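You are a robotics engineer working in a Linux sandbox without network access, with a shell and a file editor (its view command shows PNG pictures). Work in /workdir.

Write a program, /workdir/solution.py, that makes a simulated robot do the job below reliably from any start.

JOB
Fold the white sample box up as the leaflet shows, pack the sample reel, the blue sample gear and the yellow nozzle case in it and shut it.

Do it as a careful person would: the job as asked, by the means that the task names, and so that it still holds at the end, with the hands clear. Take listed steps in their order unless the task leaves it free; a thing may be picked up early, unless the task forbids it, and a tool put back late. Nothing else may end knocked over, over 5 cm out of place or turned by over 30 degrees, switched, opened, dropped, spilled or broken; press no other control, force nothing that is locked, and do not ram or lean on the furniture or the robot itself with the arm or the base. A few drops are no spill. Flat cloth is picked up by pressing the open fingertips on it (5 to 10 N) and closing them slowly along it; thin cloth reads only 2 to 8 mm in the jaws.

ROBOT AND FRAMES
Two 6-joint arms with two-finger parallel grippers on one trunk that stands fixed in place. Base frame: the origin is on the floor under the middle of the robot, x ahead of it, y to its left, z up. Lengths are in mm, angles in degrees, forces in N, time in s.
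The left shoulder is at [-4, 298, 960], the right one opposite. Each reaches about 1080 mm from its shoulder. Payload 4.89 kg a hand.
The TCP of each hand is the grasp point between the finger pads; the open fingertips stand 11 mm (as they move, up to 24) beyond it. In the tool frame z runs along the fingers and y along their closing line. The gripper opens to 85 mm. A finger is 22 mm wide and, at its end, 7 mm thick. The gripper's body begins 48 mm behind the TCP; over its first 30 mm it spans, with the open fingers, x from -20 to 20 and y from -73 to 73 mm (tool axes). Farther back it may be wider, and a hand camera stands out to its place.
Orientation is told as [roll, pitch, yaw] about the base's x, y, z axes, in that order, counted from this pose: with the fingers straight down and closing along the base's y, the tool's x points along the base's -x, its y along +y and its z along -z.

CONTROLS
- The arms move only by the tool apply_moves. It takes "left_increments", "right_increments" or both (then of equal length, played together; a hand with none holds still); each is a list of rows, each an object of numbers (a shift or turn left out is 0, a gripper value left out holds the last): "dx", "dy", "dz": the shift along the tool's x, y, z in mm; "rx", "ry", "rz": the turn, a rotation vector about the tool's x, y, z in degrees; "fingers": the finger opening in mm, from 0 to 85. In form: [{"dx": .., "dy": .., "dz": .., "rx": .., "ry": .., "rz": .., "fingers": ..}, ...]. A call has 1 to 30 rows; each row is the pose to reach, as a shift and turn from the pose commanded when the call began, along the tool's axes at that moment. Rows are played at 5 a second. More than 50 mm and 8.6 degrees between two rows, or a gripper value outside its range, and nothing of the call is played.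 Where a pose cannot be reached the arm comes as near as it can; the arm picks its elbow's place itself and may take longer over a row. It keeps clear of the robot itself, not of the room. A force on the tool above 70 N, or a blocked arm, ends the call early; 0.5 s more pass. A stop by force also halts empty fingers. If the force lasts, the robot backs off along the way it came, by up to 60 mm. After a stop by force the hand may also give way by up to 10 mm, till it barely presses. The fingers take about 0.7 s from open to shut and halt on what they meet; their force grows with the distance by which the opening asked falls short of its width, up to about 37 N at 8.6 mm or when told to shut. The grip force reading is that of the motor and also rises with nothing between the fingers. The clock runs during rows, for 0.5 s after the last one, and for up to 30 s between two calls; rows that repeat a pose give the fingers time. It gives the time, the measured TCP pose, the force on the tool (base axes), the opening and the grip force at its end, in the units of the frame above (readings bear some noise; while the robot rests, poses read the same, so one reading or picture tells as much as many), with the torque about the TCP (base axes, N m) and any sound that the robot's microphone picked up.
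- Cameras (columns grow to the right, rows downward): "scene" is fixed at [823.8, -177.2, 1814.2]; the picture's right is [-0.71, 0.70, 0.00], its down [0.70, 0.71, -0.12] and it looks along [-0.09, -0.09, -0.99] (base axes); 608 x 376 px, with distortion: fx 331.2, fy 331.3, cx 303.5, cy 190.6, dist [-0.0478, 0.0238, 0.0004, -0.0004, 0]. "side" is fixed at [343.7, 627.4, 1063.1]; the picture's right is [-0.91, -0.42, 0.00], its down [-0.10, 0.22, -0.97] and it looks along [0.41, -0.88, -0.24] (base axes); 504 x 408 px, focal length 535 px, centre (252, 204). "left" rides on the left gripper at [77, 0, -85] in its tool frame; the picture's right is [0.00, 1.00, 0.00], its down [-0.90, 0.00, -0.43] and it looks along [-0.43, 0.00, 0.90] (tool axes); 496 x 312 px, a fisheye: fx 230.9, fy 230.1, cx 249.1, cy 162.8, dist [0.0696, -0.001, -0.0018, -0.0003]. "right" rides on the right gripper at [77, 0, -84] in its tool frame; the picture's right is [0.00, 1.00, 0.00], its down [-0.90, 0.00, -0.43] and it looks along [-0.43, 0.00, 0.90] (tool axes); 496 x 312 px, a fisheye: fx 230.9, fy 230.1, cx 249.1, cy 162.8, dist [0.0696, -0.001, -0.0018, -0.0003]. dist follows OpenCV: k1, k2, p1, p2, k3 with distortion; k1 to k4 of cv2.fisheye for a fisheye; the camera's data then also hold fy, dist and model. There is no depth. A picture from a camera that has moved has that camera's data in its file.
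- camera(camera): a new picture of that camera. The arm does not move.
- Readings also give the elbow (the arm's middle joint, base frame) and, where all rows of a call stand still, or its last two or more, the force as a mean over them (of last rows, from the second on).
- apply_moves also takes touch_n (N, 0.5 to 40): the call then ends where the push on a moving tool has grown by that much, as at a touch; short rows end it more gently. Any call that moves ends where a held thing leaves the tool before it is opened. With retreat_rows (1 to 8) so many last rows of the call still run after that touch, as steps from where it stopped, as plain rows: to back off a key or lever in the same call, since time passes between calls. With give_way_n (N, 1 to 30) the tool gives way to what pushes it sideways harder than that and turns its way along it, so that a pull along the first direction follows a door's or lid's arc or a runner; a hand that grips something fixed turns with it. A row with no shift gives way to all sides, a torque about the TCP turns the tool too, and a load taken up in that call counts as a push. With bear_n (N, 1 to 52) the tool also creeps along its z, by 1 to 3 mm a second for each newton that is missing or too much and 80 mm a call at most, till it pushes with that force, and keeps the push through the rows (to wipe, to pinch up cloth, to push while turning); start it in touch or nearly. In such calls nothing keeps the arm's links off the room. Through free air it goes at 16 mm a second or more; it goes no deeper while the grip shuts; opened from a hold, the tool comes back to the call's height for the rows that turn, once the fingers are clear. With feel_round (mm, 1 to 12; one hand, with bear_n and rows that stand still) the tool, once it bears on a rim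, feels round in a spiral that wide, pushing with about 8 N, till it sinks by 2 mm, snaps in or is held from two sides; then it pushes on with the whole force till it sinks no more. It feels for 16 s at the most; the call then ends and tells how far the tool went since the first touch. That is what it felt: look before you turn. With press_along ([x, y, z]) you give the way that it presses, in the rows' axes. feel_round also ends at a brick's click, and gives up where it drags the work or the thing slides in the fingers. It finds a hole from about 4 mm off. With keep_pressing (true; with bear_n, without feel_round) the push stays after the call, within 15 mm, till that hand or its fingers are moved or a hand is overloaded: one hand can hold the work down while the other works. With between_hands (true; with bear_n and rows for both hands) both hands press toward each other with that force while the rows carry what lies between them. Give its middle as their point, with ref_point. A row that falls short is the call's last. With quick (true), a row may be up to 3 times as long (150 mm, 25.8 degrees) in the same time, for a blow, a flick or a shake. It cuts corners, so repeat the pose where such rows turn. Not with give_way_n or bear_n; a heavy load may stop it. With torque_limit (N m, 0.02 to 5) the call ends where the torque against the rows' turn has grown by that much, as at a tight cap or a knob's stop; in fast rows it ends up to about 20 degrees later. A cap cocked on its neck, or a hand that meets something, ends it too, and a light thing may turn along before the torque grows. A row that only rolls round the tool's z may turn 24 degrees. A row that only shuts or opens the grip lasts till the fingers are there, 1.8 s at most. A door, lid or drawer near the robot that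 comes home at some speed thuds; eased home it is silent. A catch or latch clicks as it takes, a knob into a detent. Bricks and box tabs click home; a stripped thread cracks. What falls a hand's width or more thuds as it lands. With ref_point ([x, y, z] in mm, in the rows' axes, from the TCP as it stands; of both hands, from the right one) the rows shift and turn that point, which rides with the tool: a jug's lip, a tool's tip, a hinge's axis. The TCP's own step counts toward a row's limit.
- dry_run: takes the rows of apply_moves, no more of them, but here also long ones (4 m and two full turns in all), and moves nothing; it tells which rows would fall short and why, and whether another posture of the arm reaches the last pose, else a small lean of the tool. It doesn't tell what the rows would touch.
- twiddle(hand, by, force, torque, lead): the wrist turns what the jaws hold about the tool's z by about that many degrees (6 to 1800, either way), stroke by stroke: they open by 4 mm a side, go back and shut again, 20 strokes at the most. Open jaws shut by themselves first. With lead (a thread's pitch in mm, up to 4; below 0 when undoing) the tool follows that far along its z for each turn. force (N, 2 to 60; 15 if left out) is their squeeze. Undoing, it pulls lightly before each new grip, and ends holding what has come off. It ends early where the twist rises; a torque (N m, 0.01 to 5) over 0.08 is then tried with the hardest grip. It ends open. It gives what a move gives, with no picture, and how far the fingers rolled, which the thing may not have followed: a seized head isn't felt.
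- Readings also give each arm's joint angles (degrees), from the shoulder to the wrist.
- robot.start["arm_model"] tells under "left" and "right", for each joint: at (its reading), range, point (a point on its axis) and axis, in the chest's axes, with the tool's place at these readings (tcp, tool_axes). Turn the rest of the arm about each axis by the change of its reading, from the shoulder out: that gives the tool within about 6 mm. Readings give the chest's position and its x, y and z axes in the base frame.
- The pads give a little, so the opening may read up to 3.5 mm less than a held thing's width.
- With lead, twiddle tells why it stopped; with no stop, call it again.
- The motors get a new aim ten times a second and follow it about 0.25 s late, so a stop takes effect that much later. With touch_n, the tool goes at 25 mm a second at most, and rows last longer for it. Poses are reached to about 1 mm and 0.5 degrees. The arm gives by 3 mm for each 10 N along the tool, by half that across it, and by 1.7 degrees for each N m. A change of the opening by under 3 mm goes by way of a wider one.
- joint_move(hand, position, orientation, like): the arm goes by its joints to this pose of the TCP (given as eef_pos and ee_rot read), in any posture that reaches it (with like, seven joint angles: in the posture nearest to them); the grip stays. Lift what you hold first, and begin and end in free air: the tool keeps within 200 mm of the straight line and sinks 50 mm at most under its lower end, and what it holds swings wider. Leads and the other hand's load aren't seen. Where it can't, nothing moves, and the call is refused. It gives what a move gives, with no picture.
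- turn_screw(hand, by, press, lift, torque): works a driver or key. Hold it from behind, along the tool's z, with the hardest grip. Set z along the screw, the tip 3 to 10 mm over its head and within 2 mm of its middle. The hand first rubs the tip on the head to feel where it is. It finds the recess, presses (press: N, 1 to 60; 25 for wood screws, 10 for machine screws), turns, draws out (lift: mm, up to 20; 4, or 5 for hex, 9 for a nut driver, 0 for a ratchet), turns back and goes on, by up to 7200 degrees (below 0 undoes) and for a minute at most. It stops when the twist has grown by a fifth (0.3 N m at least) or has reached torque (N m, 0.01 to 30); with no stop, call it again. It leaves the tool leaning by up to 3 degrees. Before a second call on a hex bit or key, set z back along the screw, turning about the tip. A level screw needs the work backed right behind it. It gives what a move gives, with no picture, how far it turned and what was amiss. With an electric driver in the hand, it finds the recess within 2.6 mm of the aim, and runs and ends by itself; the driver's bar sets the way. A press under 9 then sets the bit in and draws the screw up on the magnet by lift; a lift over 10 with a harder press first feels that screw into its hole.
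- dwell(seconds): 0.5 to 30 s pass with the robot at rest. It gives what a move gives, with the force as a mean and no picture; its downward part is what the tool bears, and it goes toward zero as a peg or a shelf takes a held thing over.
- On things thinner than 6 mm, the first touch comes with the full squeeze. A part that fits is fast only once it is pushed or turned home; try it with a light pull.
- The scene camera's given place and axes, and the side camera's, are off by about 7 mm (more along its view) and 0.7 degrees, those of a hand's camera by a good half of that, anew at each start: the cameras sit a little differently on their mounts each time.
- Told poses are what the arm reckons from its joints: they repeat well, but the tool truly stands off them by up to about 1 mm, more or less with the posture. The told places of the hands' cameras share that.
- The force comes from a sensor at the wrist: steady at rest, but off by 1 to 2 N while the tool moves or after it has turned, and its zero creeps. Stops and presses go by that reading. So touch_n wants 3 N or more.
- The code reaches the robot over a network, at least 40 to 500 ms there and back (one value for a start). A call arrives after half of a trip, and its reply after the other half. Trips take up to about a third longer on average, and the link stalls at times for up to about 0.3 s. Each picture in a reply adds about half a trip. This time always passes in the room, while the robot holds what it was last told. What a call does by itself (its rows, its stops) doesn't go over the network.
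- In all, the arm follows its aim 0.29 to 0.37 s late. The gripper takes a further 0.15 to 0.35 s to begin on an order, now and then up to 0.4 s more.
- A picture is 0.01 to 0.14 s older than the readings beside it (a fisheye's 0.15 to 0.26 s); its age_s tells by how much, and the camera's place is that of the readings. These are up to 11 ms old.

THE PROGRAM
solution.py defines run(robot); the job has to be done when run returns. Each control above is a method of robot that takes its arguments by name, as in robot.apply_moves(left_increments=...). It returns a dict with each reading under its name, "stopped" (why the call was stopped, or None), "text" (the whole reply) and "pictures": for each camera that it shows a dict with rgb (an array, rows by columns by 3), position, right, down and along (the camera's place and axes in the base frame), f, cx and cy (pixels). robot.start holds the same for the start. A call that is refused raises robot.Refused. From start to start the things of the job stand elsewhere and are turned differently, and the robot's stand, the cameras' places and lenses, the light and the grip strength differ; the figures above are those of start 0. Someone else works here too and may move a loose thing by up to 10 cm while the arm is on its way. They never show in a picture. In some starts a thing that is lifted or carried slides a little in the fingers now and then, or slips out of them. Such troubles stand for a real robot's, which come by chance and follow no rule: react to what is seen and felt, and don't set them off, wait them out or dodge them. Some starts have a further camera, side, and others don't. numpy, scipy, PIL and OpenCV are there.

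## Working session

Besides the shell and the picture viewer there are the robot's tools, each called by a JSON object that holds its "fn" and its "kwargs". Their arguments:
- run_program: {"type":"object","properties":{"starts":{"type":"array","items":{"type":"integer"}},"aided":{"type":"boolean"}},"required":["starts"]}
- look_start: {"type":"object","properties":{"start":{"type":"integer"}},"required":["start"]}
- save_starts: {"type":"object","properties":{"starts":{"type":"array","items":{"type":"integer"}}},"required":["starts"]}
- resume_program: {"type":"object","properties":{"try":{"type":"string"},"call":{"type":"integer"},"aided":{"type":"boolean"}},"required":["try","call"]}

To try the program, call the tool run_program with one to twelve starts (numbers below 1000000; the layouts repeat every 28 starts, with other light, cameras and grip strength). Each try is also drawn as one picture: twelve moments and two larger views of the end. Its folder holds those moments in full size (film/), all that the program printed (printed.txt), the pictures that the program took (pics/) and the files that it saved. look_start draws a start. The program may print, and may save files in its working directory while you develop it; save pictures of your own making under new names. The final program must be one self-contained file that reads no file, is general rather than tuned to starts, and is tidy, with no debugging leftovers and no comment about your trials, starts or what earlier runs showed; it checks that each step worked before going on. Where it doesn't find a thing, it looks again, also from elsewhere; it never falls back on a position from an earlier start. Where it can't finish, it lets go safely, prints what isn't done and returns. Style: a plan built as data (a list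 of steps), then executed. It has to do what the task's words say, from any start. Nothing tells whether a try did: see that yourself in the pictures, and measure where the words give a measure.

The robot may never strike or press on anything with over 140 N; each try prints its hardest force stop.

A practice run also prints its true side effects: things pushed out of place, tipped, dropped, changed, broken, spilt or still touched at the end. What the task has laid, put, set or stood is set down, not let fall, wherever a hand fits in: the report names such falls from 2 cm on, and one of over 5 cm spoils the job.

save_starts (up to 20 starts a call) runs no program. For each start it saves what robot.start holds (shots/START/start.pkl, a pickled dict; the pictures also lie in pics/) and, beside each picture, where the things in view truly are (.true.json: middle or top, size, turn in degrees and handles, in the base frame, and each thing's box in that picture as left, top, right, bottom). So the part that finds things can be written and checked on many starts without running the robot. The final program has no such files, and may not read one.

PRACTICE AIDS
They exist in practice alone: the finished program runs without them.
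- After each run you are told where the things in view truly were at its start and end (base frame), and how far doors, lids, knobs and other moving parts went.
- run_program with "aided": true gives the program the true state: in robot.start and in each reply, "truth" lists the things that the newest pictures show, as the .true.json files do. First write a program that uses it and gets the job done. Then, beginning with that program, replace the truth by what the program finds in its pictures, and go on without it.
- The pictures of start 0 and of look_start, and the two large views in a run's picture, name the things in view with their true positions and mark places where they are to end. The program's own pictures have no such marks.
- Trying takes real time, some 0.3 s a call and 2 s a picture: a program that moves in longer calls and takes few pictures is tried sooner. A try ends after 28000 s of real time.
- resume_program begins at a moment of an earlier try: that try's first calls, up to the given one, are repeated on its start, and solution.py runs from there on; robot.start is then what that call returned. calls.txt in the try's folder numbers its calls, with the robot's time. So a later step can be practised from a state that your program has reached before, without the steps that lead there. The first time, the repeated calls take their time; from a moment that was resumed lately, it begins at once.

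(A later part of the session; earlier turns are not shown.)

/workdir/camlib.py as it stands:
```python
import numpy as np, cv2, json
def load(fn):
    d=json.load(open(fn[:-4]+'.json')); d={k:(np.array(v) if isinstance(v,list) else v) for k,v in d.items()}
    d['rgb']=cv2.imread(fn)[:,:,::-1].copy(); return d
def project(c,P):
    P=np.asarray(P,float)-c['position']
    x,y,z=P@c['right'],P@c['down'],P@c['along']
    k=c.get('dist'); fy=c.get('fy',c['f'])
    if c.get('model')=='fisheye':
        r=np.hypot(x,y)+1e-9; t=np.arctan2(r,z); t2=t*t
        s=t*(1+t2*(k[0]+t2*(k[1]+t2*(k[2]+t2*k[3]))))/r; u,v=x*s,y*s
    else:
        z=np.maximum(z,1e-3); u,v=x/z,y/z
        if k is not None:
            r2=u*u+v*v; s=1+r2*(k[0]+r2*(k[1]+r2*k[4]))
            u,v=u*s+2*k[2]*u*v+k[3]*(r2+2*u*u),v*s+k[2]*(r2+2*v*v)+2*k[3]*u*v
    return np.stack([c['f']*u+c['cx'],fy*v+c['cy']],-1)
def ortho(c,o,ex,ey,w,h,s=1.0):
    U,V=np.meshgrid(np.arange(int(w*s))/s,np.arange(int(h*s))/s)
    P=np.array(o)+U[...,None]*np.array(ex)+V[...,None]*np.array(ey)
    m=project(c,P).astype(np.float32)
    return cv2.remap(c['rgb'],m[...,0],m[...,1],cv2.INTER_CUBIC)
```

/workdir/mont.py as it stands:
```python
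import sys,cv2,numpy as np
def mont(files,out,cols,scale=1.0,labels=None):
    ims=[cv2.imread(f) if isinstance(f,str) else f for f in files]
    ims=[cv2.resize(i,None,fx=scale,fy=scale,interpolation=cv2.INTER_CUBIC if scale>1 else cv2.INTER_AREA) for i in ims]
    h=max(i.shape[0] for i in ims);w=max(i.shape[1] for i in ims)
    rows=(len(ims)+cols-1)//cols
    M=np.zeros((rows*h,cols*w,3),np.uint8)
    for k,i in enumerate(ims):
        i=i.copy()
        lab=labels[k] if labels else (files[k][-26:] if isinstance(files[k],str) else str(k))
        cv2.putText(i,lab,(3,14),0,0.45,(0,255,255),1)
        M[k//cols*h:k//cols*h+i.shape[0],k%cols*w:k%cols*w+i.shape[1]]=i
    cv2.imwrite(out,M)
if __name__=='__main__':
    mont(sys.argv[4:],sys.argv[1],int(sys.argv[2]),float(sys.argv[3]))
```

View /workdir/v/a.png

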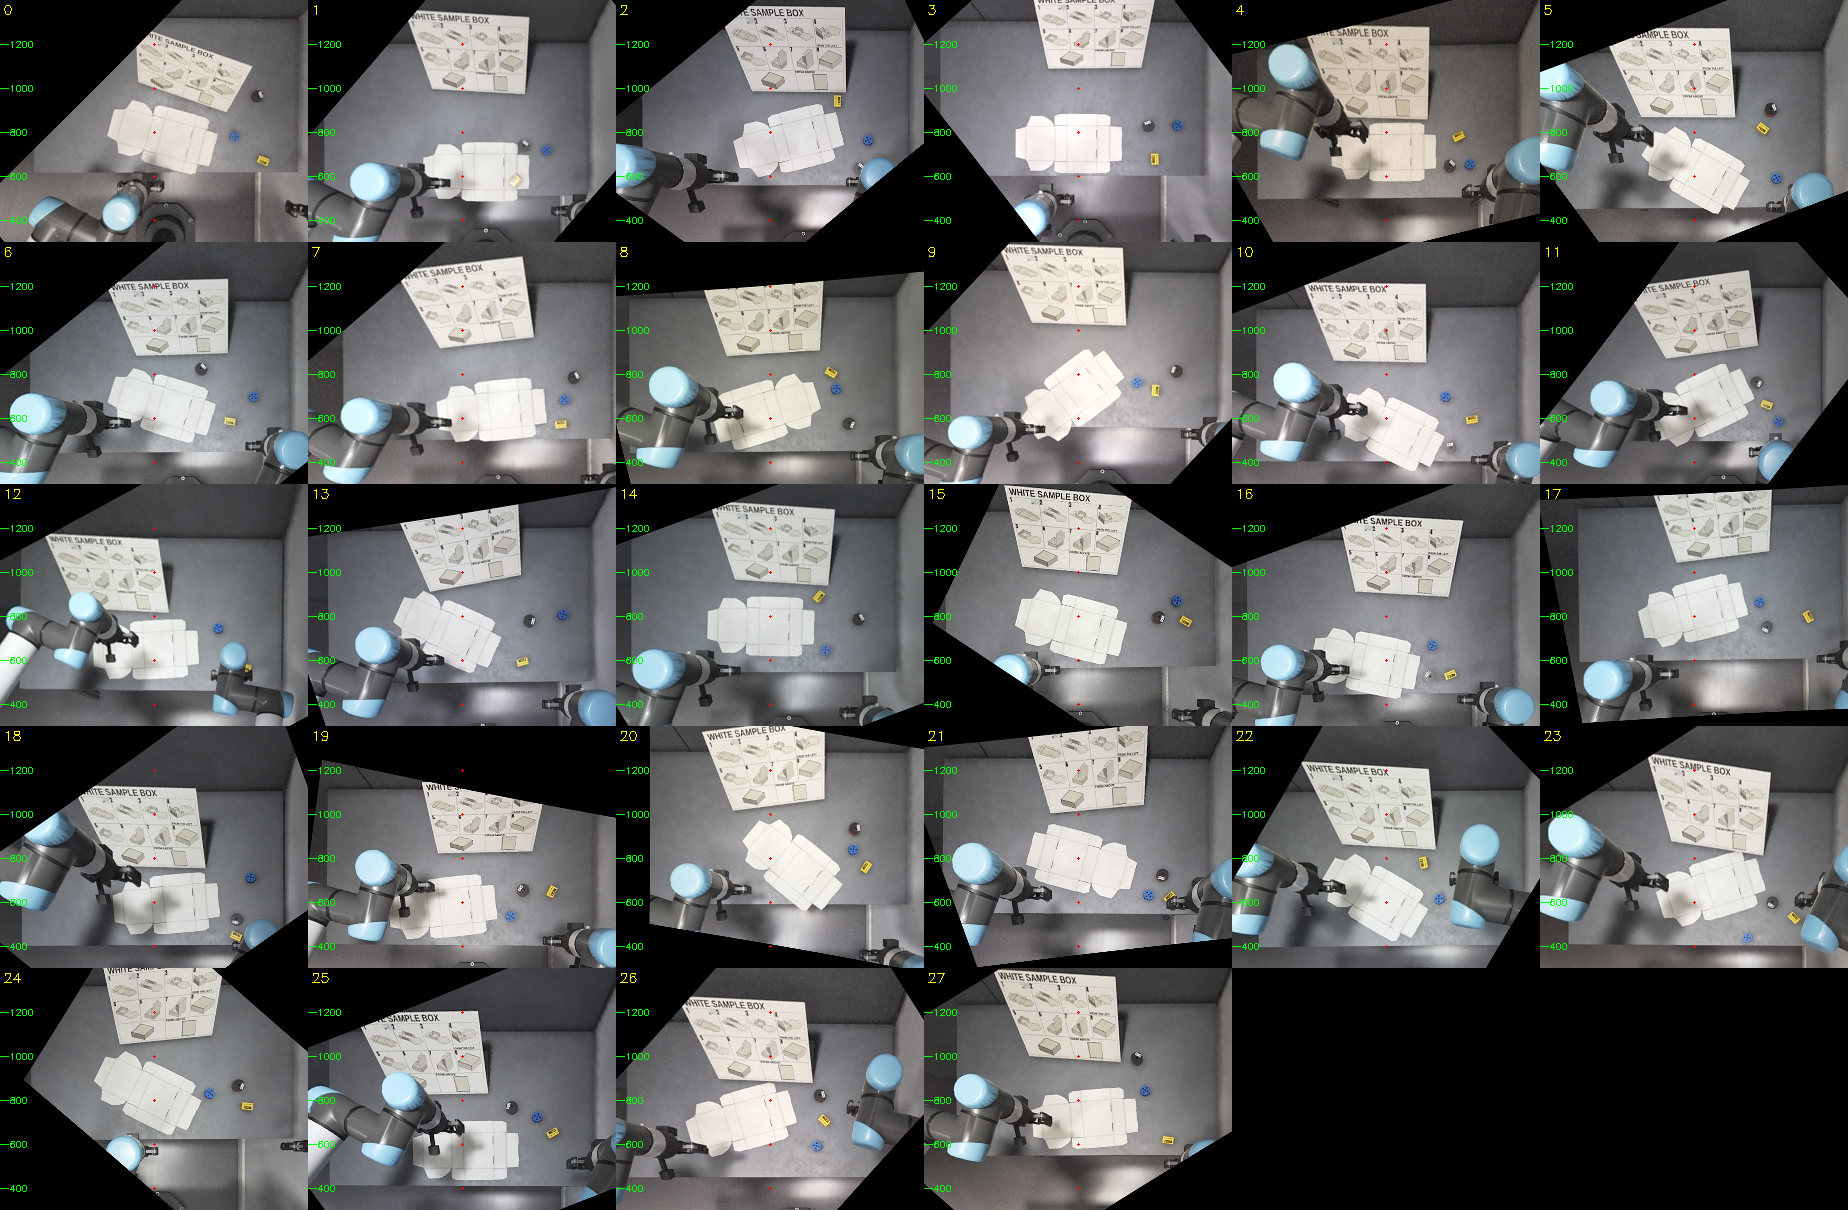

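View /workdir/v/b.png

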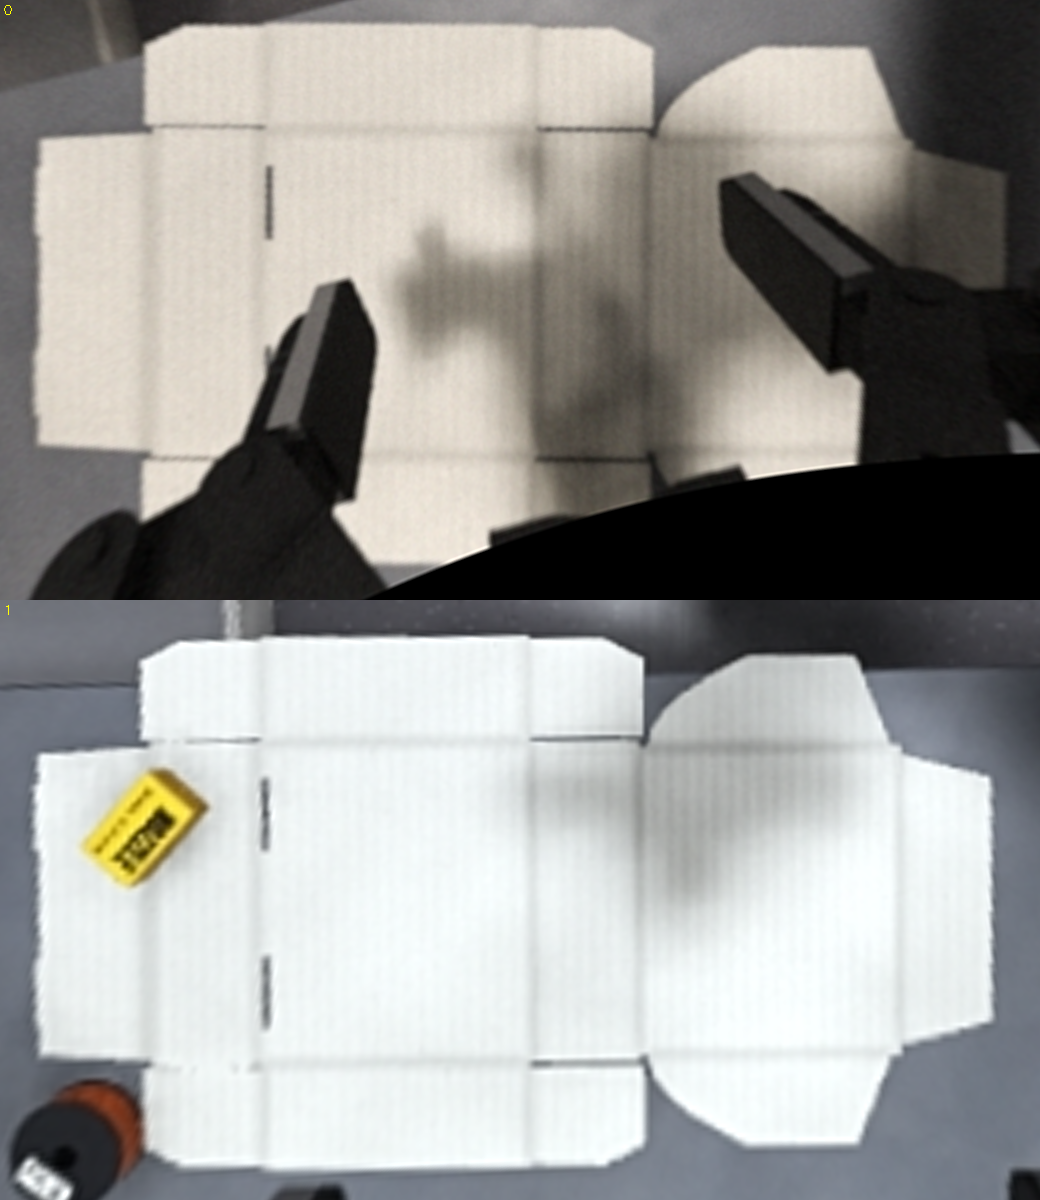

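```bash
cd /workdir
cat > lib1.py <<'E'
import numpy as np, pickle, cv2
from scipy.spatial.transform import Rotation as Rot
R0=np.diag([-1.,1,-1])
def Rx(a): return Rot.from_euler('x',a,degrees=True).as_matrix()
def Ry(a): return Rot.from_euler('y',a,degrees=True).as_matrix()
def Rz(a): return Rot.from_euler('z',a,degrees=True).as_matrix()
def rpy2R(r): return Rot.from_euler('xyz',r,degrees=True).as_matrix()@R0
def R2rpy(R): return Rot.from_matrix(R@R0).as_euler('xyz',degrees=True)
def V(*a): return np.array(a,float)
def sind(a): return np.sin(np.radians(a))
def cosd(a): return np.cos(np.radians(a))
def tiplen(w): return np.sqrt(57.5**2-(w/2-5.7)**2)-33
H=('left','right')
LOG=open('log.txt','a')
def log(*a): print(*a,file=LOG,flush=True)
AB={'left side':'LS','right side':'RS','left front ear':'LF','right front ear':'RF','left back ear':'LB','right back ear':'RB','front wall':'FW','wall top':'WT','inner wall':'IW','back wall':'BW','lid':'LID','left lid wing':'LW','right lid wing':'RW','lid flap':'FL'}
class Rig:
    def __init__(s,robot):
        s.r=robot; s.last=robot.start; s.cmd={}; s.n=0
        s.O=np.zeros(3); s.B=np.eye(3)
        for h in H: s.sync(h)
    def truth(s): return {t['name'].replace('white sample box ',''):t for t in s.last.get('truth',[])}
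    def boxtruth(s):
        T=s.truth(); b=T['white sample box']
        M={'left side':(-81,0),'right side':(81,0),'front wall':(0,-69.5),'back wall':(0,69.5)}
        A=[(0,0)]+[M[k] for k in M if k in T]; B=[b['centre'][:2]]+[T[k]['pivot'][:2] for k in M if k in T]
        if 'lid' in T and 'back wall' in T and abs(T['back wall']['now'])<3 and abs(T['lid']['now'])<3:
            A+=[(0,122.5),(0,188.7)];B+=[T['lid']['pivot'][:2],T['lid']['centre'][:2]]
        A=np.array(A)@[1,1j];B=np.array(B)@[1,1j]
        a=np.angle(np.sum((B-B.mean())*np.conj(A-A.mean()))); o=B.mean()-A.mean()*np.exp(1j*a)
        s.O=V(o.real,o.imag,740); s.B=Rz(np.degrees(a)); log('box',s.O.round(1),np.degrees(a).round(2))
    def meas(s,h): return np.array(s.last[h+'_eef_pos'],float),rpy2R(s.last[h+'_ee_rot'])
    def force(s,h): return s.B.T@np.array(s.last[h+'_force'])
    def sync(s,h):
        p,R=s.meas(h); f=R.T@np.array(s.last[h+'_force'])
        if np.linalg.norm(f)>2.5: p=p-R@(f*[.15,.15,.3])
        s.cmd[h]=(p,R)
    def at(s,h,pt=(0,0,24.2),cmd=False):
        p,R=s.cmd[h] if cmd else s.meas(h); return s.B.T@(p+R@V(*pt)-s.O)
    def ori(s,h): return s.B.T@s.cmd[h][1]
    def pose(s,p,R,w=None,pt=(0,0,24.2)):
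        R=s.B@R; return (s.O+s.B@V(*p)-R@V(*pt),R,w)
    def report(s,tag=''):
        T=s.truth(); L=s.last
        extra=[l for l in L['text'].split('\n') if not l.startswith(('left_','right_','time','chest','left joints allow','right joints allow'))]
        b=T.get('white sample box',{})
        log(f"[{s.n}] {tag} t={L.get('time')}",*[f"{h[0].upper()} {s.at(h).round(1).tolist()} F{s.force(h).round(1).tolist()} w{L[h+'_width']}" for h in H],'|',' '.join(f"{AB[k]}={T[k]['now']:.0f}" for k in AB if k in T and abs(T[k]['now'])>.4),b.get('centre'),b.get('yaw'),b.get('tilt'),L['stopped'] or '',*extra)
    def pic(s,*cams):
        for c in cams:
            r=s.r.camera(camera=c); s.n+=1
            if 'truth' in r: s.last['truth']=r['truth']
        s.report('pic'); return r['pictures'][c]
    def move(s,left=None,right=None,step=40,tag='',**kw):
        P={h:([p] if isinstance(p,tuple) else list(p)) for h,p in (('left',left),('right',right)) if p is not None}
        n=max(map(len,P.values()))
        for h in P: P[h]+=[P[h][-1]]*(n-len(P[h]))
        rows={h:[] for h in P}; prev={h:s.cmd[h] for h in P}
        for i in range(n):
            D={h:(P[h][i][0]-prev[h][0],Rot.from_matrix(prev[h][1].T@P[h][i][1]).as_rotvec()) for h in P}
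            m=int(max(max(1,np.ceil(np.linalg.norm(d)/step),np.ceil(np.degrees(np.linalg.norm(r))/8)) for d,r in D.values()))
            for h in P:
                for k in range(1,m+1): rows[h].append((prev[h][0]+D[h][0]*k/m,prev[h][1]@Rot.from_rotvec(D[h][1]*k/m).as_matrix(),P[h][i][2]))
                prev[h]=P[h][i]
        N=len(next(iter(rows.values())))
        for a in range(0,N,30):
            args={}
            for h in P:
                p0,Ra=s.cmd[h]; out=[]
                for p,R,w in rows[h][a:a+30]:
                    r=dict(zip(('dx','dy','dz','rx','ry','rz'),map(float,np.r_[Ra.T@(p-p0),Rot.from_matrix(Ra.T@R).as_rotvec(degrees=True)])))
                    if w is not None: r['fingers']=float(w)
                    out.append(r)
                args[h+'_increments']=out; s.cmd[h]=(p,R)
            s.last=s.r.apply_moves(**args,**kw); s.n+=1
            short=any('reach' in k for k in s.last)
            if s.last['stopped'] or short or 'bear_n' in kw:
                for h in P: s.sync(h)
            s.report(tag)
            if s.last['stopped'] or short: return False
        return True
    def go(s,h,p,R=None,w=None,pt=(0,0,24.2),**kw):
        return s.move(**{h:s.pose(p,s.ori(h) if R is None else R,w,pt)},**kw)
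    def rel(s,h,d,w=None,**kw):
        p,R=s.cmd[h]; return s.move(**{h:(p+s.B@V(*d),R,w)},**kw)
    def dwell(s,t): s.last=s.r.dwell(seconds=t); s.n+=1; s.report('dwell')
E
cat > solution.py <<'E'
import sys,os
sys.path.insert(0,'/workdir')
from lib1 import *
def run(robot):
    g=Rig(robot); g.boxtruth()
    RL=Rx(-30)@R0; RR=Rz(90)@R0
    g.move(left=g.pose((20,55,30),RL,0),right=g.pose((-150,-20,60),RR,0))
    g.go('left',(20,55,-5),touch_n=4,tag='touch')
    g.rel('left',(0,0,0))
    g.rel('left',(0,0,-4))
    g.go('right',(-150,-20,10))
    g.go('right',(-150,-20,-5),touch_n=3,step=1,tag='touch')
    g.rel('right',(0,0,0))
    z=g.at('right')[2]
    g.go('right',(-150,-20,z+.3))
    g.go('right',(-135,-20,z+.3),touch_n=4,step=1,tag='edge')
    g.pic('side','right')
    p=g.at('right',cmd=True); R=53.3
    def arc(a): return g.pose(p+V(R-(R-.5)*cosd(a),0,(R-.5)*sind(a)),RR)
    for a in range(10,61,10):
        g.move(right=[arc(a-5),arc(a)],tag=f'arc{a}')
    g.pic('side','right')
    def push(a,r=40): return g.pose((-81-r*cosd(a)-8.5,-20,1+r*sind(a)),RR)
    for a in (70,90,105,120,135):
        g.move(right=[push(b) for b in range(70,a+1,5)],tag=f'push{a}')
        g.dwell(.5)
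        g.move(right=[push(b) for b in range(a,69,-10)]+[g.pose((-150,-20,40),RR)],tag='back')
        g.dwell(3)
    g.dwell(20)
    g.pic('side','right')
E
```

```text
(no output)
```

{"fn": "run_program", "kwargs": {"starts": [4], "aided": true}}

```text
start 4: the program ran to its end; ended at 98 s after 42 calls; force stops 0; side effects: kit box is still touched; picture: runs/004_start4/film.png
truly, at the start (base frame, mm): white sample box middle [715.0, -31.0, 741.0], turned 0.0 degrees; sample reel middle [645.0, -273.0, 749.0], turned 44.0 degrees; white sample box inside top [715.0, -29.0, 742.0], turned 0.0 degrees; blue sample gear middle [653.0, -363.0, 748.0], turned -143.0 degrees; yellow nozzle case middle [777.0, -313.0, 748.0], turned -64.0 degrees; white sample box left back ear middle [608.0, 65.0, 741.0], turned to 0.0 degrees (shut 90.0, open 0.0); white sample box back wall middle [715.0, 66.0, 741.0], turned to -0.0 degrees (shut 90.0, open 0.0); white sample box left lid wing middle [618.0, 162.0, 741.0], turned to 0.0 degrees (shut 90.0, open 0.0); white sample box lid middle [715.0, 158.0, 741.0], turned to 0.0 degrees (shut 90.0, open 0.0); white sample box left side middle [607.0, -30.0, 741.0], turned to -0.0 degrees (shut 90.0, open 0.0); white sample box lid flap middle [716.0, 246.0, 741.0], turned to 0.0 degrees (shut 90.0, open 0.0); white sample box right back ear middle [822.0, 65.0, 741.0], turned to 0.0 degrees (shut 90.0, open 0.0); white sample box right lid wing middle [813.0, 161.0, 741.0], turned to 0.0 degrees (shut 90.0, open 0.0); white sample box left front ear middle [608.0, -127.0, 741.0], turned to -0.0 degrees (shut 90.0, open 0.0); white sample box right side middle [823.0, -31.0, 741.0], turned to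 -0.0 degrees (shut 90.0, open 0.0); white sample box front wall middle [715.0, -127.0, 741.0], turned to -0.0 degrees (shut 90.0, open 0.0)
truly, at the end (base frame, mm): white sample box middle [716.0, -31.0, 741.0], turned 0.0 degrees; sample reel middle [645.0, -273.0, 749.0], turned 44.0 degrees; white sample box inside top [716.0, -30.0, 742.0], turned 0.0 degrees; blue sample gear middle [653.0, -363.0, 748.0], turned -143.0 degrees; yellow nozzle case middle [777.0, -313.0, 748.0], turned -64.0 degrees; white sample box back wall middle [716.0, 65.0, 741.0], turned to 0.0 degrees (shut 90.0, open 0.0); white sample box left side middle [608.0, -31.0, 741.0], turned to 0.0 degrees (shut 90.0, open 0.0); white sample box right back ear middle [824.0, 64.0, 741.0], turned to 0.0 degrees (shut 90.0, open 0.0); white sample box left front ear middle [609.0, -127.0, 741.0], turned to 0.0 degrees (shut 90.0, open 0.0); white sample box right side middle [824.0, -31.0, 741.0], turned to 0.0 degrees (shut 90.0, open 0.0); white sample box lid middle [717.0, 158.0, 741.0], turned to -0.0 degrees (shut 90.0, open 0.0); white sample box left back ear middle [609.0, 65.0, 741.0], turned to 0.0 degrees (shut 90.0, open 0.0); white sample box right lid wing middle [814.0, 161.0, 741.0], turned to 0.0 degrees (shut 90.0, open 0.0); white sample box front wall middle [716.0, -127.0, 741.0], turned to -0.0 degrees (shut 90.0, open 0.0); white sample box left lid wing middle [619.0, 162.0, 741.0], turned to 0.0 degrees (shut 90.0, open 0.0); white sample box right front ear middle [823.0, -128.0, 741.0], turned to -0.0 degrees (shut 90.0, open 0.0)
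truly, parts that move: white sample box left back ear turns from 90 (shut) to 0 (open) degrees: 0 at the start, 0 to 0 on the way, 0 at the end; white sample box back wall turns from 90 (shut) to 0 (open) degrees: -0 at the start, -0 to -0 on the way, 0 at the end; white sample box left lid wing turns from 90 (shut) to 0 (open) degrees: 0 at the start, 0 to 0 on the way, 0 at the end; white sample box lid turns from 90 (shut) to 0 (open) degrees: 0 at the start, 0 to 0 on the way, -0 at the end; white sample box left side turns from 90 (shut) to 0 (open) degrees: -0 at the start, -0 to -0 on the way, 0 at the end; white sample box lid flap turns from 90 (shut) to 0 (open) degrees: 0 at the start, 0 to 0 on the way, 0 at the end; white sample box right back ear turns from 90 (shut) to 0 (open) degrees: 0 at the start, 0 to 0.1 on the way, 0 at the end; white sample box right lid wing turns from 90 (shut) to 0 (open) degrees: 0 at the start, 0 to 0 on the way, 0 at the end
```

```bash
cd /workdir; cat > ll <<'E'
#!/bin/bash
d=$(ls -d /workdir/runs/*/ | sort -V | tail -1); echo $d; cut -c1-${2:-330} $d/log.txt | tail -${1:-100}
E
chmod +x ll; ./ll
```

```text
/workdir/runs/004_start4/
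box [714.9 -30.6 740. ] -0.08
[1]  t=3.4 L [19.5, 55.0, 30.0] F[0.1, 0.6, 0.8] w0.0 R [-150.5, -19.8, 59.9] F[-4.0, -0.5, 0.8] w0.0 |  [715.0, -31.0, 741.0] 0.0 0 
[2] touch t=5.7 L [20.0, 54.6, 3.0] F[0.0, -0.3, 0.9] w0.0 R [-150.1, -20.0, 59.8] F[-4.0, -0.3, 1.1] w0.0 |  [715.0, -31.0, 741.0] 0.0 0 stopped in row 1 (left hand): the force on the tool changed by as much as was asked; the commanded pose now lies on the row's line, as far along as the tool got stopped in row 1 (left hand): t
[3]  t=6.8 L [20.0, 54.6, 3.1] F[-0.1, 0.1, 1.0] w0.0 R [-150.1, -20.0, 59.8] F[-4.2, -0.3, 1.1] w0.0 |  [715.0, -31.0, 741.0] 0.0 0 
[4]  t=7.9 L [19.8, 54.8, 2.5] F[-2.0, 0.5, 6.6] w0.0 R [-150.2, -20.0, 59.9] F[-4.1, -0.4, 1.2] w0.0 |  [715.0, -31.0, 741.0] 0.0 0 
[5]  t=9.3 L [19.8, 54.8, 2.4] F[-1.7, 0.4, 6.7] w0.0 R [-150.5, -19.7, 10.2] F[-4.2, 0.2, 1.2] w0.0 |  [715.0, -31.0, 741.0] 0.0 0 
[6] touch t=12.5 L [19.9, 54.7, 2.9] F[0.4, 0.3, 1.7] w0.0 R [-150.7, -19.5, -0.3] F[0.1, 0.0, 0.4] w0.0 |  [715.0, -31.0, 741.0] 0.0 0 stopped in row 13 (right hand): the force on the tool changed by as much as was asked; the commanded pose now lies on the row's line, as far along as the tool got stopped in row 13 (right hand):
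[7]  t=13.7 L [19.9, 54.7, 2.9] F[0.1, 0.3, 1.9] w0.0 R [-150.7, -19.5, -0.3] F[-0.0, 0.3, -0.1] w0.0 |  [715.0, -31.0, 741.0] 0.0 0 
[8]  t=14.8 L [19.9, 54.7, 2.9] F[0.3, 0.5, 1.9] w0.0 R [-149.3, -20.4, 0.0] F[0.0, 0.0, 0.1] w0.0 |  [715.0, -31.0, 741.0] 0.0 0 
[9] edge t=18.4 L [19.9, 54.8, 3.0] F[0.6, 0.5, 0.4] w0.0 R [-137.9, -20.0, 1.4] F[-0.9, -0.2, 3.1] w0.0 |  [715.0, -31.0, 741.0] 0.0 0 stopped in row 14 (right hand): the force on the tool changed by as much as was asked; the commanded pose now lies on the row's line, as far along as the tool got stopped in row 14 (right hand):
[11] pic t=18.4 L [19.9, 54.8, 3.0] F[0.6, 0.5, 0.4] w0.0 R [-137.9, -20.0, 1.4] F[-0.9, -0.2, 3.1] w0.0 |  [715.0, -31.0, 741.0] 0.0 0 stopped in row 14 (right hand): the force on the tool changed by as much as was asked; the commanded pose now lies on the row's line, as far along as the tool got stopped in row 14 (right hand):
[12] arc10 t=20.4 L [19.9, 54.9, 3.1] F[-0.0, 0.8, 0.0] w0.0 R [-136.9, -19.7, 9.0] F[-0.2, -0.0, -0.3] w0.0 |  [715.0, -31.0, 741.0] 0.0 0 
[13] arc20 t=21.7 L [19.9, 54.9, 3.1] F[0.5, 0.1, 0.2] w0.0 R [-134.7, -20.4, 17.8] F[-0.1, -0.1, -0.3] w0.0 |  [715.0, -31.0, 741.0] 0.0 0 
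[14] arc30 t=23.1 L [19.9, 54.9, 3.1] F[0.4, 0.2, 0.0] w0.0 R [-130.5, -20.2, 26.0] F[-0.8, -0.2, -0.4] w0.0 |  [715.0, -31.0, 741.0] 0.0 0 
[15] arc40 t=24.4 L [19.9, 54.9, 3.1] F[0.2, 0.0, 0.1] w0.0 R [-125.8, -20.1, 34.3] F[-0.1, -0.0, -0.3] w0.0 |  [715.0, -31.0, 741.0] 0.0 0 
[16] arc50 t=25.7 L [19.9, 54.9, 3.1] F[-0.0, 0.2, 0.4] w0.0 R [-119.3, -20.6, 40.1] F[-0.7, 0.1, 0.1] w0.0 |  [715.0, -31.0, 741.0] 0.0 0 
[17] arc60 t=27.0 L [19.9, 54.9, 3.1] F[0.4, -0.2, 0.1] w0.0 R [-111.1, -20.2, 45.7] F[-0.3, 0.1, -0.8] w0.0 |  [715.0, -31.0, 741.0] 0.0 0 
[19] pic t=27.0 L [19.9, 54.9, 3.1] F[0.4, -0.2, 0.1] w0.0 R [-111.1, -20.2, 45.7] F[-0.3, 0.1, -0.8] w0.0 |  [715.0, -31.0, 741.0] 0.0 0 
[20] push70 t=28.9 L [19.9, 54.8, 3.1] F[0.7, -0.4, -0.1] w0.0 R [-103.5, -19.9, 37.6] F[-0.4, 0.2, 0.3] w0.0 |  [715.0, -31.0, 741.0] 0.0 0 
[21] dwell t=30.1 L [19.9, 54.7, 3.1] F[0.1, -0.8, 0.0] w0.0 R [-103.7, -20.0, 38.3] F[-0.0, 0.1, 0.2] w0.0 |  [715.0, -31.0, 741.0] 0.0 0 
[22] back t=31.7 L [19.9, 54.9, 3.2] F[0.2, -0.1, -0.1] w0.0 R [-150.1, -20.3, 39.3] F[-0.2, 0.1, -0.3] w0.0 |  [716.0, -31.0, 741.0] 0.0 0 
[23] dwell t=35.4 L [20.0, 54.9, 3.1] F[0.0, 0.0, -0.2] w0.0 R [-150.1, -20.3, 39.4] F[0.2, 0.2, -0.5] w0.0 |  [716.0, -31.0, 741.0] 0.0 0 
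[24] push90 t=37.5 L [19.9, 54.9, 3.1] F[0.5, 0.0, -0.3] w0.0 R [-89.9, -20.3, 40.1] F[-0.3, 0.4, -0.1] w0.0 |  [716.0, -31.0, 741.0] 0.0 0 
[25] dwell t=38.7 L [19.9, 54.9, 3.1] F[0.0, -0.1, 0.0] w0.0 R [-89.9, -20.2, 40.2] F[-0.5, 0.2, -0.1] w0.0 |  [716.0, -31.0, 741.0] 0.0 0 
[26] back t=40.6 L [19.9, 54.9, 3.1] F[0.2, 0.3, 0.0] w0.0 R [-150.2, -20.4, 39.2] F[0.5, -0.2, 0.2] w0.0 |  [716.0, -31.0, 741.0] 0.0 0 
[27] dwell t=44.4 L [19.9, 54.8, 3.1] F[-0.1, 0.4, -0.1] w0.0 R [-150.2, -20.3, 39.2] F[0.1, 0.2, 0.1] w0.0 |  [716.0, -31.0, 741.0] 0.0 0 
[28] push105 t=47.1 L [19.9, 54.9, 3.1] F[-0.3, 0.2, -0.1] w0.0 R [-79.4, -20.1, 39.3] F[-0.6, -0.0, 0.1] w0.0 |  [716.0, -31.0, 741.0] 0.0 0 
[29] dwell t=48.4 L [19.9, 54.9, 3.1] F[-0.4, 0.2, 0.0] w0.0 R [-79.5, -20.1, 39.2] F[-0.7, 0.3, 0.1] w0.0 |  [716.0, -31.0, 741.0] 0.0 0 
[30] back t=50.5 L [19.9, 54.9, 3.1] F[-0.0, 0.1, -0.4] w0.0 R [-150.7, -20.6, 39.5] F[0.0, -0.2, -0.2] w0.0 |  [716.0, -31.0, 741.0] 0.0 0 
[31] dwell t=54.2 L [19.9, 54.9, 3.1] F[0.3, 0.1, -0.3] w0.0 R [-150.6, -20.6, 39.7] F[0.4, 0.2, -0.3] w0.0 |  [716.0, -31.0, 741.0] 0.0 0 
[32] push120 t=57.5 L [19.9, 54.8, 3.1] F[0.2, -0.2, 0.1] w0.0 R [-70.6, -20.1, 34.8] F[-0.1, -0.2, -0.1] w0.0 |  [716.0, -31.0, 741.0] 0.0 0 
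[33] dwell t=58.8 L [19.9, 54.8, 3.1] F[0.2, -0.3, 0.0] w0.0 R [-70.7, -20.1, 34.9] F[-0.3, -0.0, 0.2] w0.0 |  [716.0, -31.0, 741.0] 0.0 0 
[34] back t=61.3 L [19.9, 54.9, 3.2] F[0.2, 0.0, 0.0] w0.0 R [-150.7, -20.1, 39.3] F[-0.1, 0.2, -0.3] w0.0 |  [716.0, -31.0, 741.0] 0.0 0 
[35] dwell t=65.1 L [19.9, 54.8, 3.1] F[0.1, 0.2, 0.1] w0.0 R [-150.8, -20.1, 39.4] F[0.2, -0.1, -0.5] w0.0 |  [716.0, -31.0, 741.0] 0.0 0 
[36] push135 t=69.0 L [19.9, 54.9, 3.1] F[0.1, 0.4, 0.1] w0.0 R [-61.8, -20.0, 28.6] F[-0.4, -0.1, 0.8] w0.0 |  [716.0, -31.0, 741.0] 0.0 0 
[37] dwell t=70.3 L [19.9, 54.9, 3.1] F[-0.1, -0.0, -0.2] w0.0 R [-61.8, -20.0, 28.7] F[-0.1, -0.2, 0.2] w0.0 |  [716.0, -31.0, 741.0] 0.0 0 
[38] back t=73.0 L [19.9, 54.9, 3.1] F[0.5, 0.3, -0.5] w0.0 R [-150.8, -20.2, 39.3] F[-0.1, 0.3, 0.0] w0.0 |  [716.0, -31.0, 741.0] 0.0 0 
[39] dwell t=76.8 L [19.9, 54.8, 3.1] F[0.3, 0.1, -0.4] w0.0 R [-150.8, -20.1, 39.3] F[0.1, 0.1, 0.2] w0.0 |  [716.0, -31.0, 741.0] 0.0 0 
[40] dwell t=97.6 L [19.9, 54.8, 3.1] F[-0.1, -0.1, 0.2] w0.0 R [-150.8, -20.1, 39.3] F[-0.2, -0.0, 0.0] w0.0 |  [716.0, -31.0, 741.0] 0.0 0 
[42] pic t=97.6 L [19.9, 54.8, 3.1] F[-0.1, -0.1, 0.2] w0.0 R [-150.8, -20.1, 39.3] F[-0.2, -0.0, 0.0] w0.0 |  [716.0, -31.0, 741.0] 0.0 0 
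```

```bash
cd /workdir; ls runs/004_start4/pics/*.png; grep -m1 "^\[9\]" runs/004_start4/log.txt; python3 - <<'E'
import cv2,glob
from mont import mont
s=sorted(glob.glob('runs/004_start4/pics/*side.png'))[1];r=sorted(glob.glob('runs/004_start4/pics/*right.png'))[1]
a=cv2.imread(s);b=cv2.imread(r)
c=cv2.imread('shots/0/pics/000_side.png')[0:150,200:350]
mont([a,b,cv2.resize(b[120:240,190:310],None,fx=3,fy=3,interpolation=cv2.INTER_CUBIC),cv2.resize(cv2.convertScaleAbs(c,alpha=2),None,fx=2.7,fy=2.7,interpolation=cv2.INTER_CUBIC)],'v/a.png',2,1.4)
E
```

```text
runs/004_start4/pics/000_left.png
runs/004_start4/pics/000_right.png
runs/004_start4/pics/000_scene.png
runs/004_start4/pics/000_side.png
runs/004_start4/pics/013_side.png
runs/004_start4/pics/014_right.png
runs/004_start4/pics/022_side.png
runs/004_start4/pics/023_right.png
runs/004_start4/pics/054_side.png
runs/004_start4/pics/055_right.png
[9] edge t=18.4 L [19.9, 54.8, 3.0] F[0.6, 0.5, 0.4] w0.0 R [-137.9, -20.0, 1.4] F[-0.9, -0.2, 3.1] w0.0 |  [715.0, -31.0, 741.0] 0.0 0 stopped in row 14 (right hand): the force on the tool changed by as much as was asked; the commanded pose now lies on the row's line, as far along as the tool got stopped in row 14 (right hand): the force on the tool changed by as much as was asked; the commanded pose now lies on the row's line, as far along as the tool got
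```

View /workdir/v/a.png

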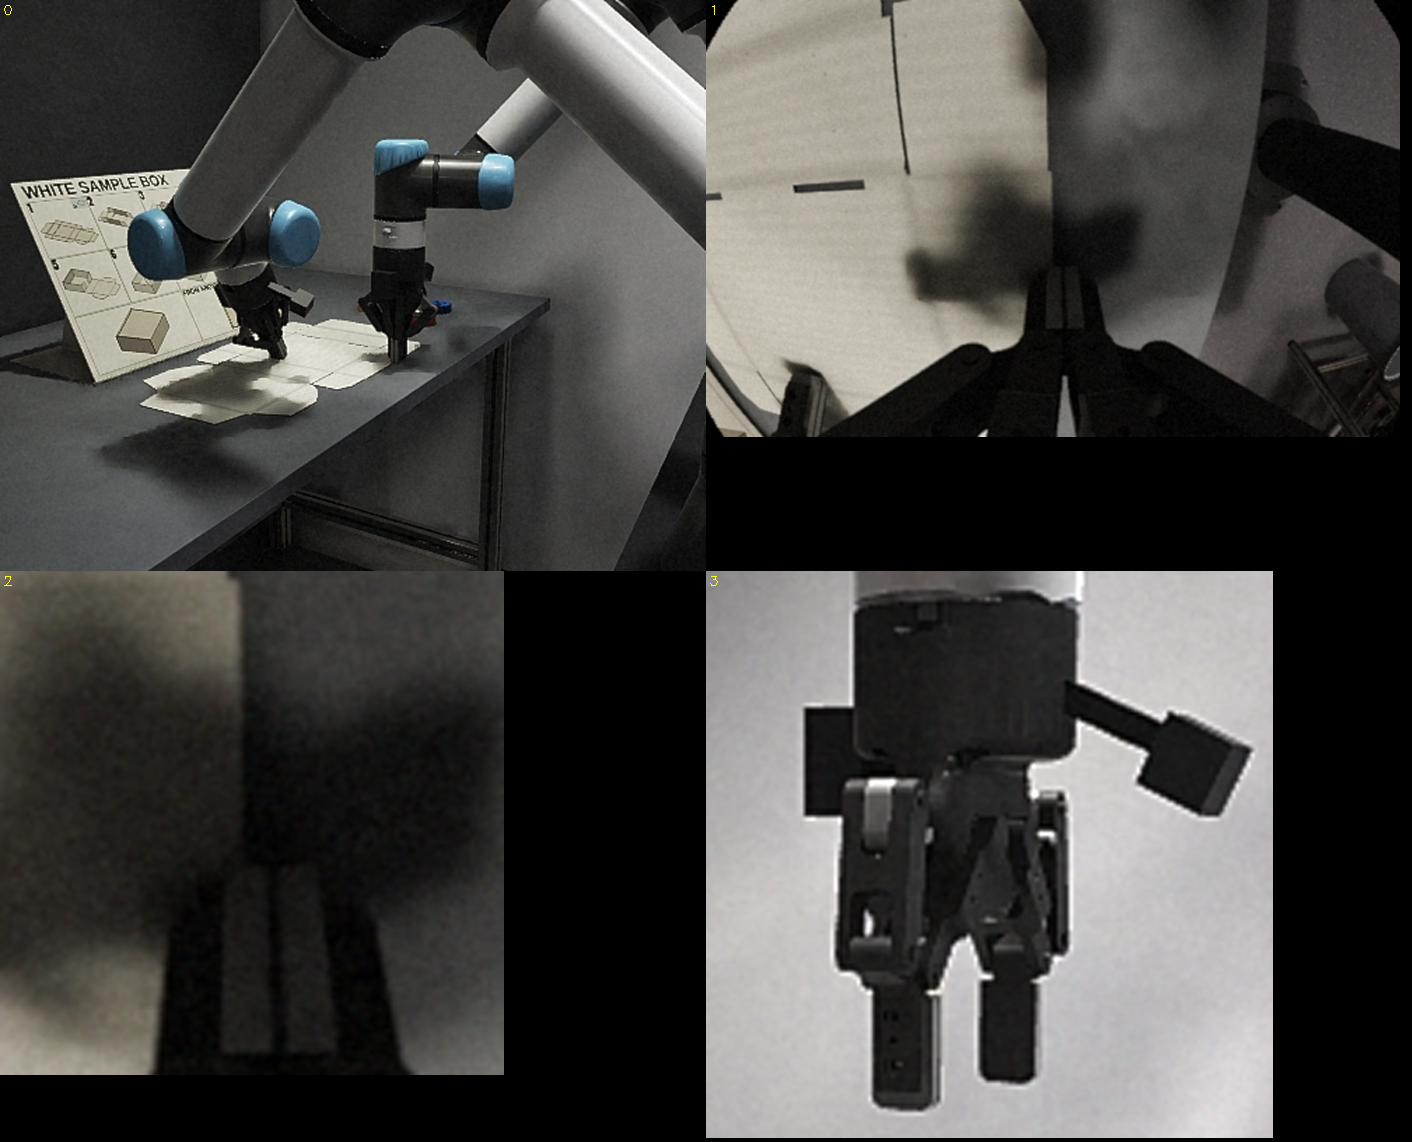

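```bash
cd /workdir; sed -i "s/L\['stopped'\] or '',\*extra)/*[e[:150].replace('the force on the tool changed by as much as was asked; the commanded pose now lies on the row','TOUCH')[:110] for e in extra])/" lib1.py
cat > solution.py <<'E'
import sys,os
sys.path.insert(0,'/workdir')
from lib1 import *
def run(robot):
    g=Rig(robot); g.boxtruth()
    RL=Rx(-30)@Rz(-90)@R0; RR=Ry(-6)@Rz(90)@R0
    pt=(0,42.5,11)
    g.move(left=g.pose((20,55,10),RL,0),right=g.pose((-142,-20,30),RR,85,pt))
    g.go('left',(20,55,-5),touch_n=4,tag='touch')
    g.rel('left',(0,0,0),bear_n=20,keep_pressing=True,press_along=list(g.cmd['left'][1].T@V(0,0,-1)))
    g.go('right',(-142,-20,6),pt=pt)
    g.go('right',(-142,-20,-5),pt=pt,touch_n=3,step=2,tag='touch')
    z=g.at('right',pt)[2]; log(g.at('right',pt))
    g.go('right',(-142,-20,z-.7),pt=pt)
    for x in (-136,-134,-132.5,-131): 
        g.go('right',(x,-20,z-.7),pt=pt); log(g.at('right',pt))
    R=50
    def arc(a): return g.pose((-81-R*cosd(a),-20,z+R*sind(a)),RR,pt=pt)
    for a in range(10,61,10):
        g.move(right=[arc(a-5),arc(a)],tag=f'arc{a}')
    g.pic('side','right')
    def push(a,r=42): return g.pose((-81-r*cosd(a)-1,-20,1+r*sind(a)),RR,pt=pt)
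    for a in (70,90,105,120,135):
        g.move(right=[push(b) for b in range(70,a+1,5)],tag=f'push{a}')
        g.dwell(.5)
        g.move(right=[push(b) for b in range(a,69,-10)]+[g.pose((-135,-20,40),RR,pt=pt)],tag='back')
    g.dwell(20)
    g.pic('side','right')
E
```

```text
(no output)
```

{"fn": "run_program", "kwargs": {"starts": [4], "aided": true}}

```text
start 4: the program ran to its end; ended at 74 s after 36 calls; force stops 0; side effects: kit box is still touched; picture: runs/005_start4/film.png
truly, at the start (base frame, mm): white sample box middle [715.0, -31.0, 741.0], turned 0.0 degrees; sample reel middle [645.0, -273.0, 749.0], turned 44.0 degrees; white sample box inside top [715.0, -29.0, 742.0], turned 0.0 degrees; blue sample gear middle [653.0, -363.0, 748.0], turned -143.0 degrees; yellow nozzle case middle [777.0, -313.0, 748.0], turned -64.0 degrees; white sample box left back ear middle [608.0, 65.0, 741.0], turned to 0.0 degrees (shut 90.0, open 0.0); white sample box back wall middle [715.0, 66.0, 741.0], turned to -0.0 degrees (shut 90.0, open 0.0); white sample box left lid wing middle [618.0, 162.0, 741.0], turned to 0.0 degrees (shut 90.0, open 0.0); white sample box lid middle [715.0, 158.0, 741.0], turned to 0.0 degrees (shut 90.0, open 0.0); white sample box left side middle [607.0, -30.0, 741.0], turned to -0.0 degrees (shut 90.0, open 0.0); white sample box lid flap middle [716.0, 246.0, 741.0], turned to 0.0 degrees (shut 90.0, open 0.0); white sample box right back ear middle [822.0, 65.0, 741.0], turned to 0.0 degrees (shut 90.0, open 0.0); white sample box right lid wing middle [813.0, 161.0, 741.0], turned to 0.0 degrees (shut 90.0, open 0.0); white sample box left front ear middle [608.0, -127.0, 741.0],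 turned to -0.0 degrees (shut 90.0, open 0.0); white sample box right side middle [823.0, -31.0, 741.0], turned to -0.0 degrees (shut 90.0, open 0.0); white sample box front wall middle [715.0, -127.0, 741.0], turned to -0.0 degrees (shut 90.0, open 0.0)
truly, at the end (base frame, mm): white sample box middle [717.0, -31.0, 741.0], turned 0.0 degrees; sample reel middle [645.0, -273.0, 749.0], turned 44.0 degrees; white sample box inside top [717.0, -30.0, 742.0], turned 0.0 degrees; blue sample gear middle [653.0, -363.0, 748.0], turned -143.0 degrees; yellow nozzle case middle [777.0, -313.0, 748.0], turned -64.0 degrees; white sample box back wall middle [717.0, 65.0, 741.0], turned to 0.2 degrees (shut 90.0, open 0.0); white sample box left side middle [609.0, -30.0, 741.0], turned to 0.1 degrees (shut 90.0, open 0.0); white sample box left front ear middle [609.0, -127.0, 741.0], turned to -0.0 degrees (shut 90.0, open 0.0); white sample box right back ear middle [824.0, 64.0, 741.0], turned to 0.2 degrees (shut 90.0, open 0.0); white sample box right side middle [824.0, -31.0, 741.0], turned to 0.1 degrees (shut 90.0, open 0.0); white sample box lid middle [717.0, 158.0, 741.0], turned to -0.1 degrees (shut 90.0, open 0.0); white sample box left back ear middle [610.0, 65.0, 741.0], turned to 0.1 degrees (shut 90.0, open 0.0); white sample box front wall middle [716.0, -127.0, 741.0], turned to -0.0 degrees (shut 90.0, open 0.0); white sample box wall top middle [716.0, -156.0, 741.0], turned to -0.0 degrees (shut 90.0, open 0.0); white sample box right lid wing middle [815.0, 161.0, 741.0], turned to 0.0 degrees (shut 90.0, open 0.0); white sample box inner wall middle [716.0, -184.0, 741.0], turned to -0.0 degrees (shut 90.0, open 0.0)
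truly, parts that move: white sample box left back ear turns from 90 (shut) to 0 (open) degrees: 0 at the start, 0 to 0.1 on the way, 0.1 at the end; white sample box back wall turns from 90 (shut) to 0 (open) degrees: -0 at the start, -0 to 0.2 on the way, 0.2 at the end; white sample box left lid wing turns from 90 (shut) to 0 (open) degrees: 0 at the start, 0 to 0 on the way, 0 at the end; white sample box lid turns from 90 (shut) to 0 (open) degrees: 0 at the start, -0.1 to 0 on the way, -0.1 at the end; white sample box left side turns from 90 (shut) to 0 (open) degrees: -0 at the start, -0 to 0.1 on the way, 0.1 at the end; white sample box lid flap turns from 90 (shut) to 0 (open) degrees: 0 at the start, 0 to 0 on the way, 0 at the end; white sample box right back ear turns from 90 (shut) to 0 (open) degrees: 0 at the start, 0 to 0.2 on the way, 0.2 at the end; white sample box right lid wing turns from 90 (shut) to 0 (open) degrees: 0 at the start, 0 to 0 on the way, 0 at the end
```

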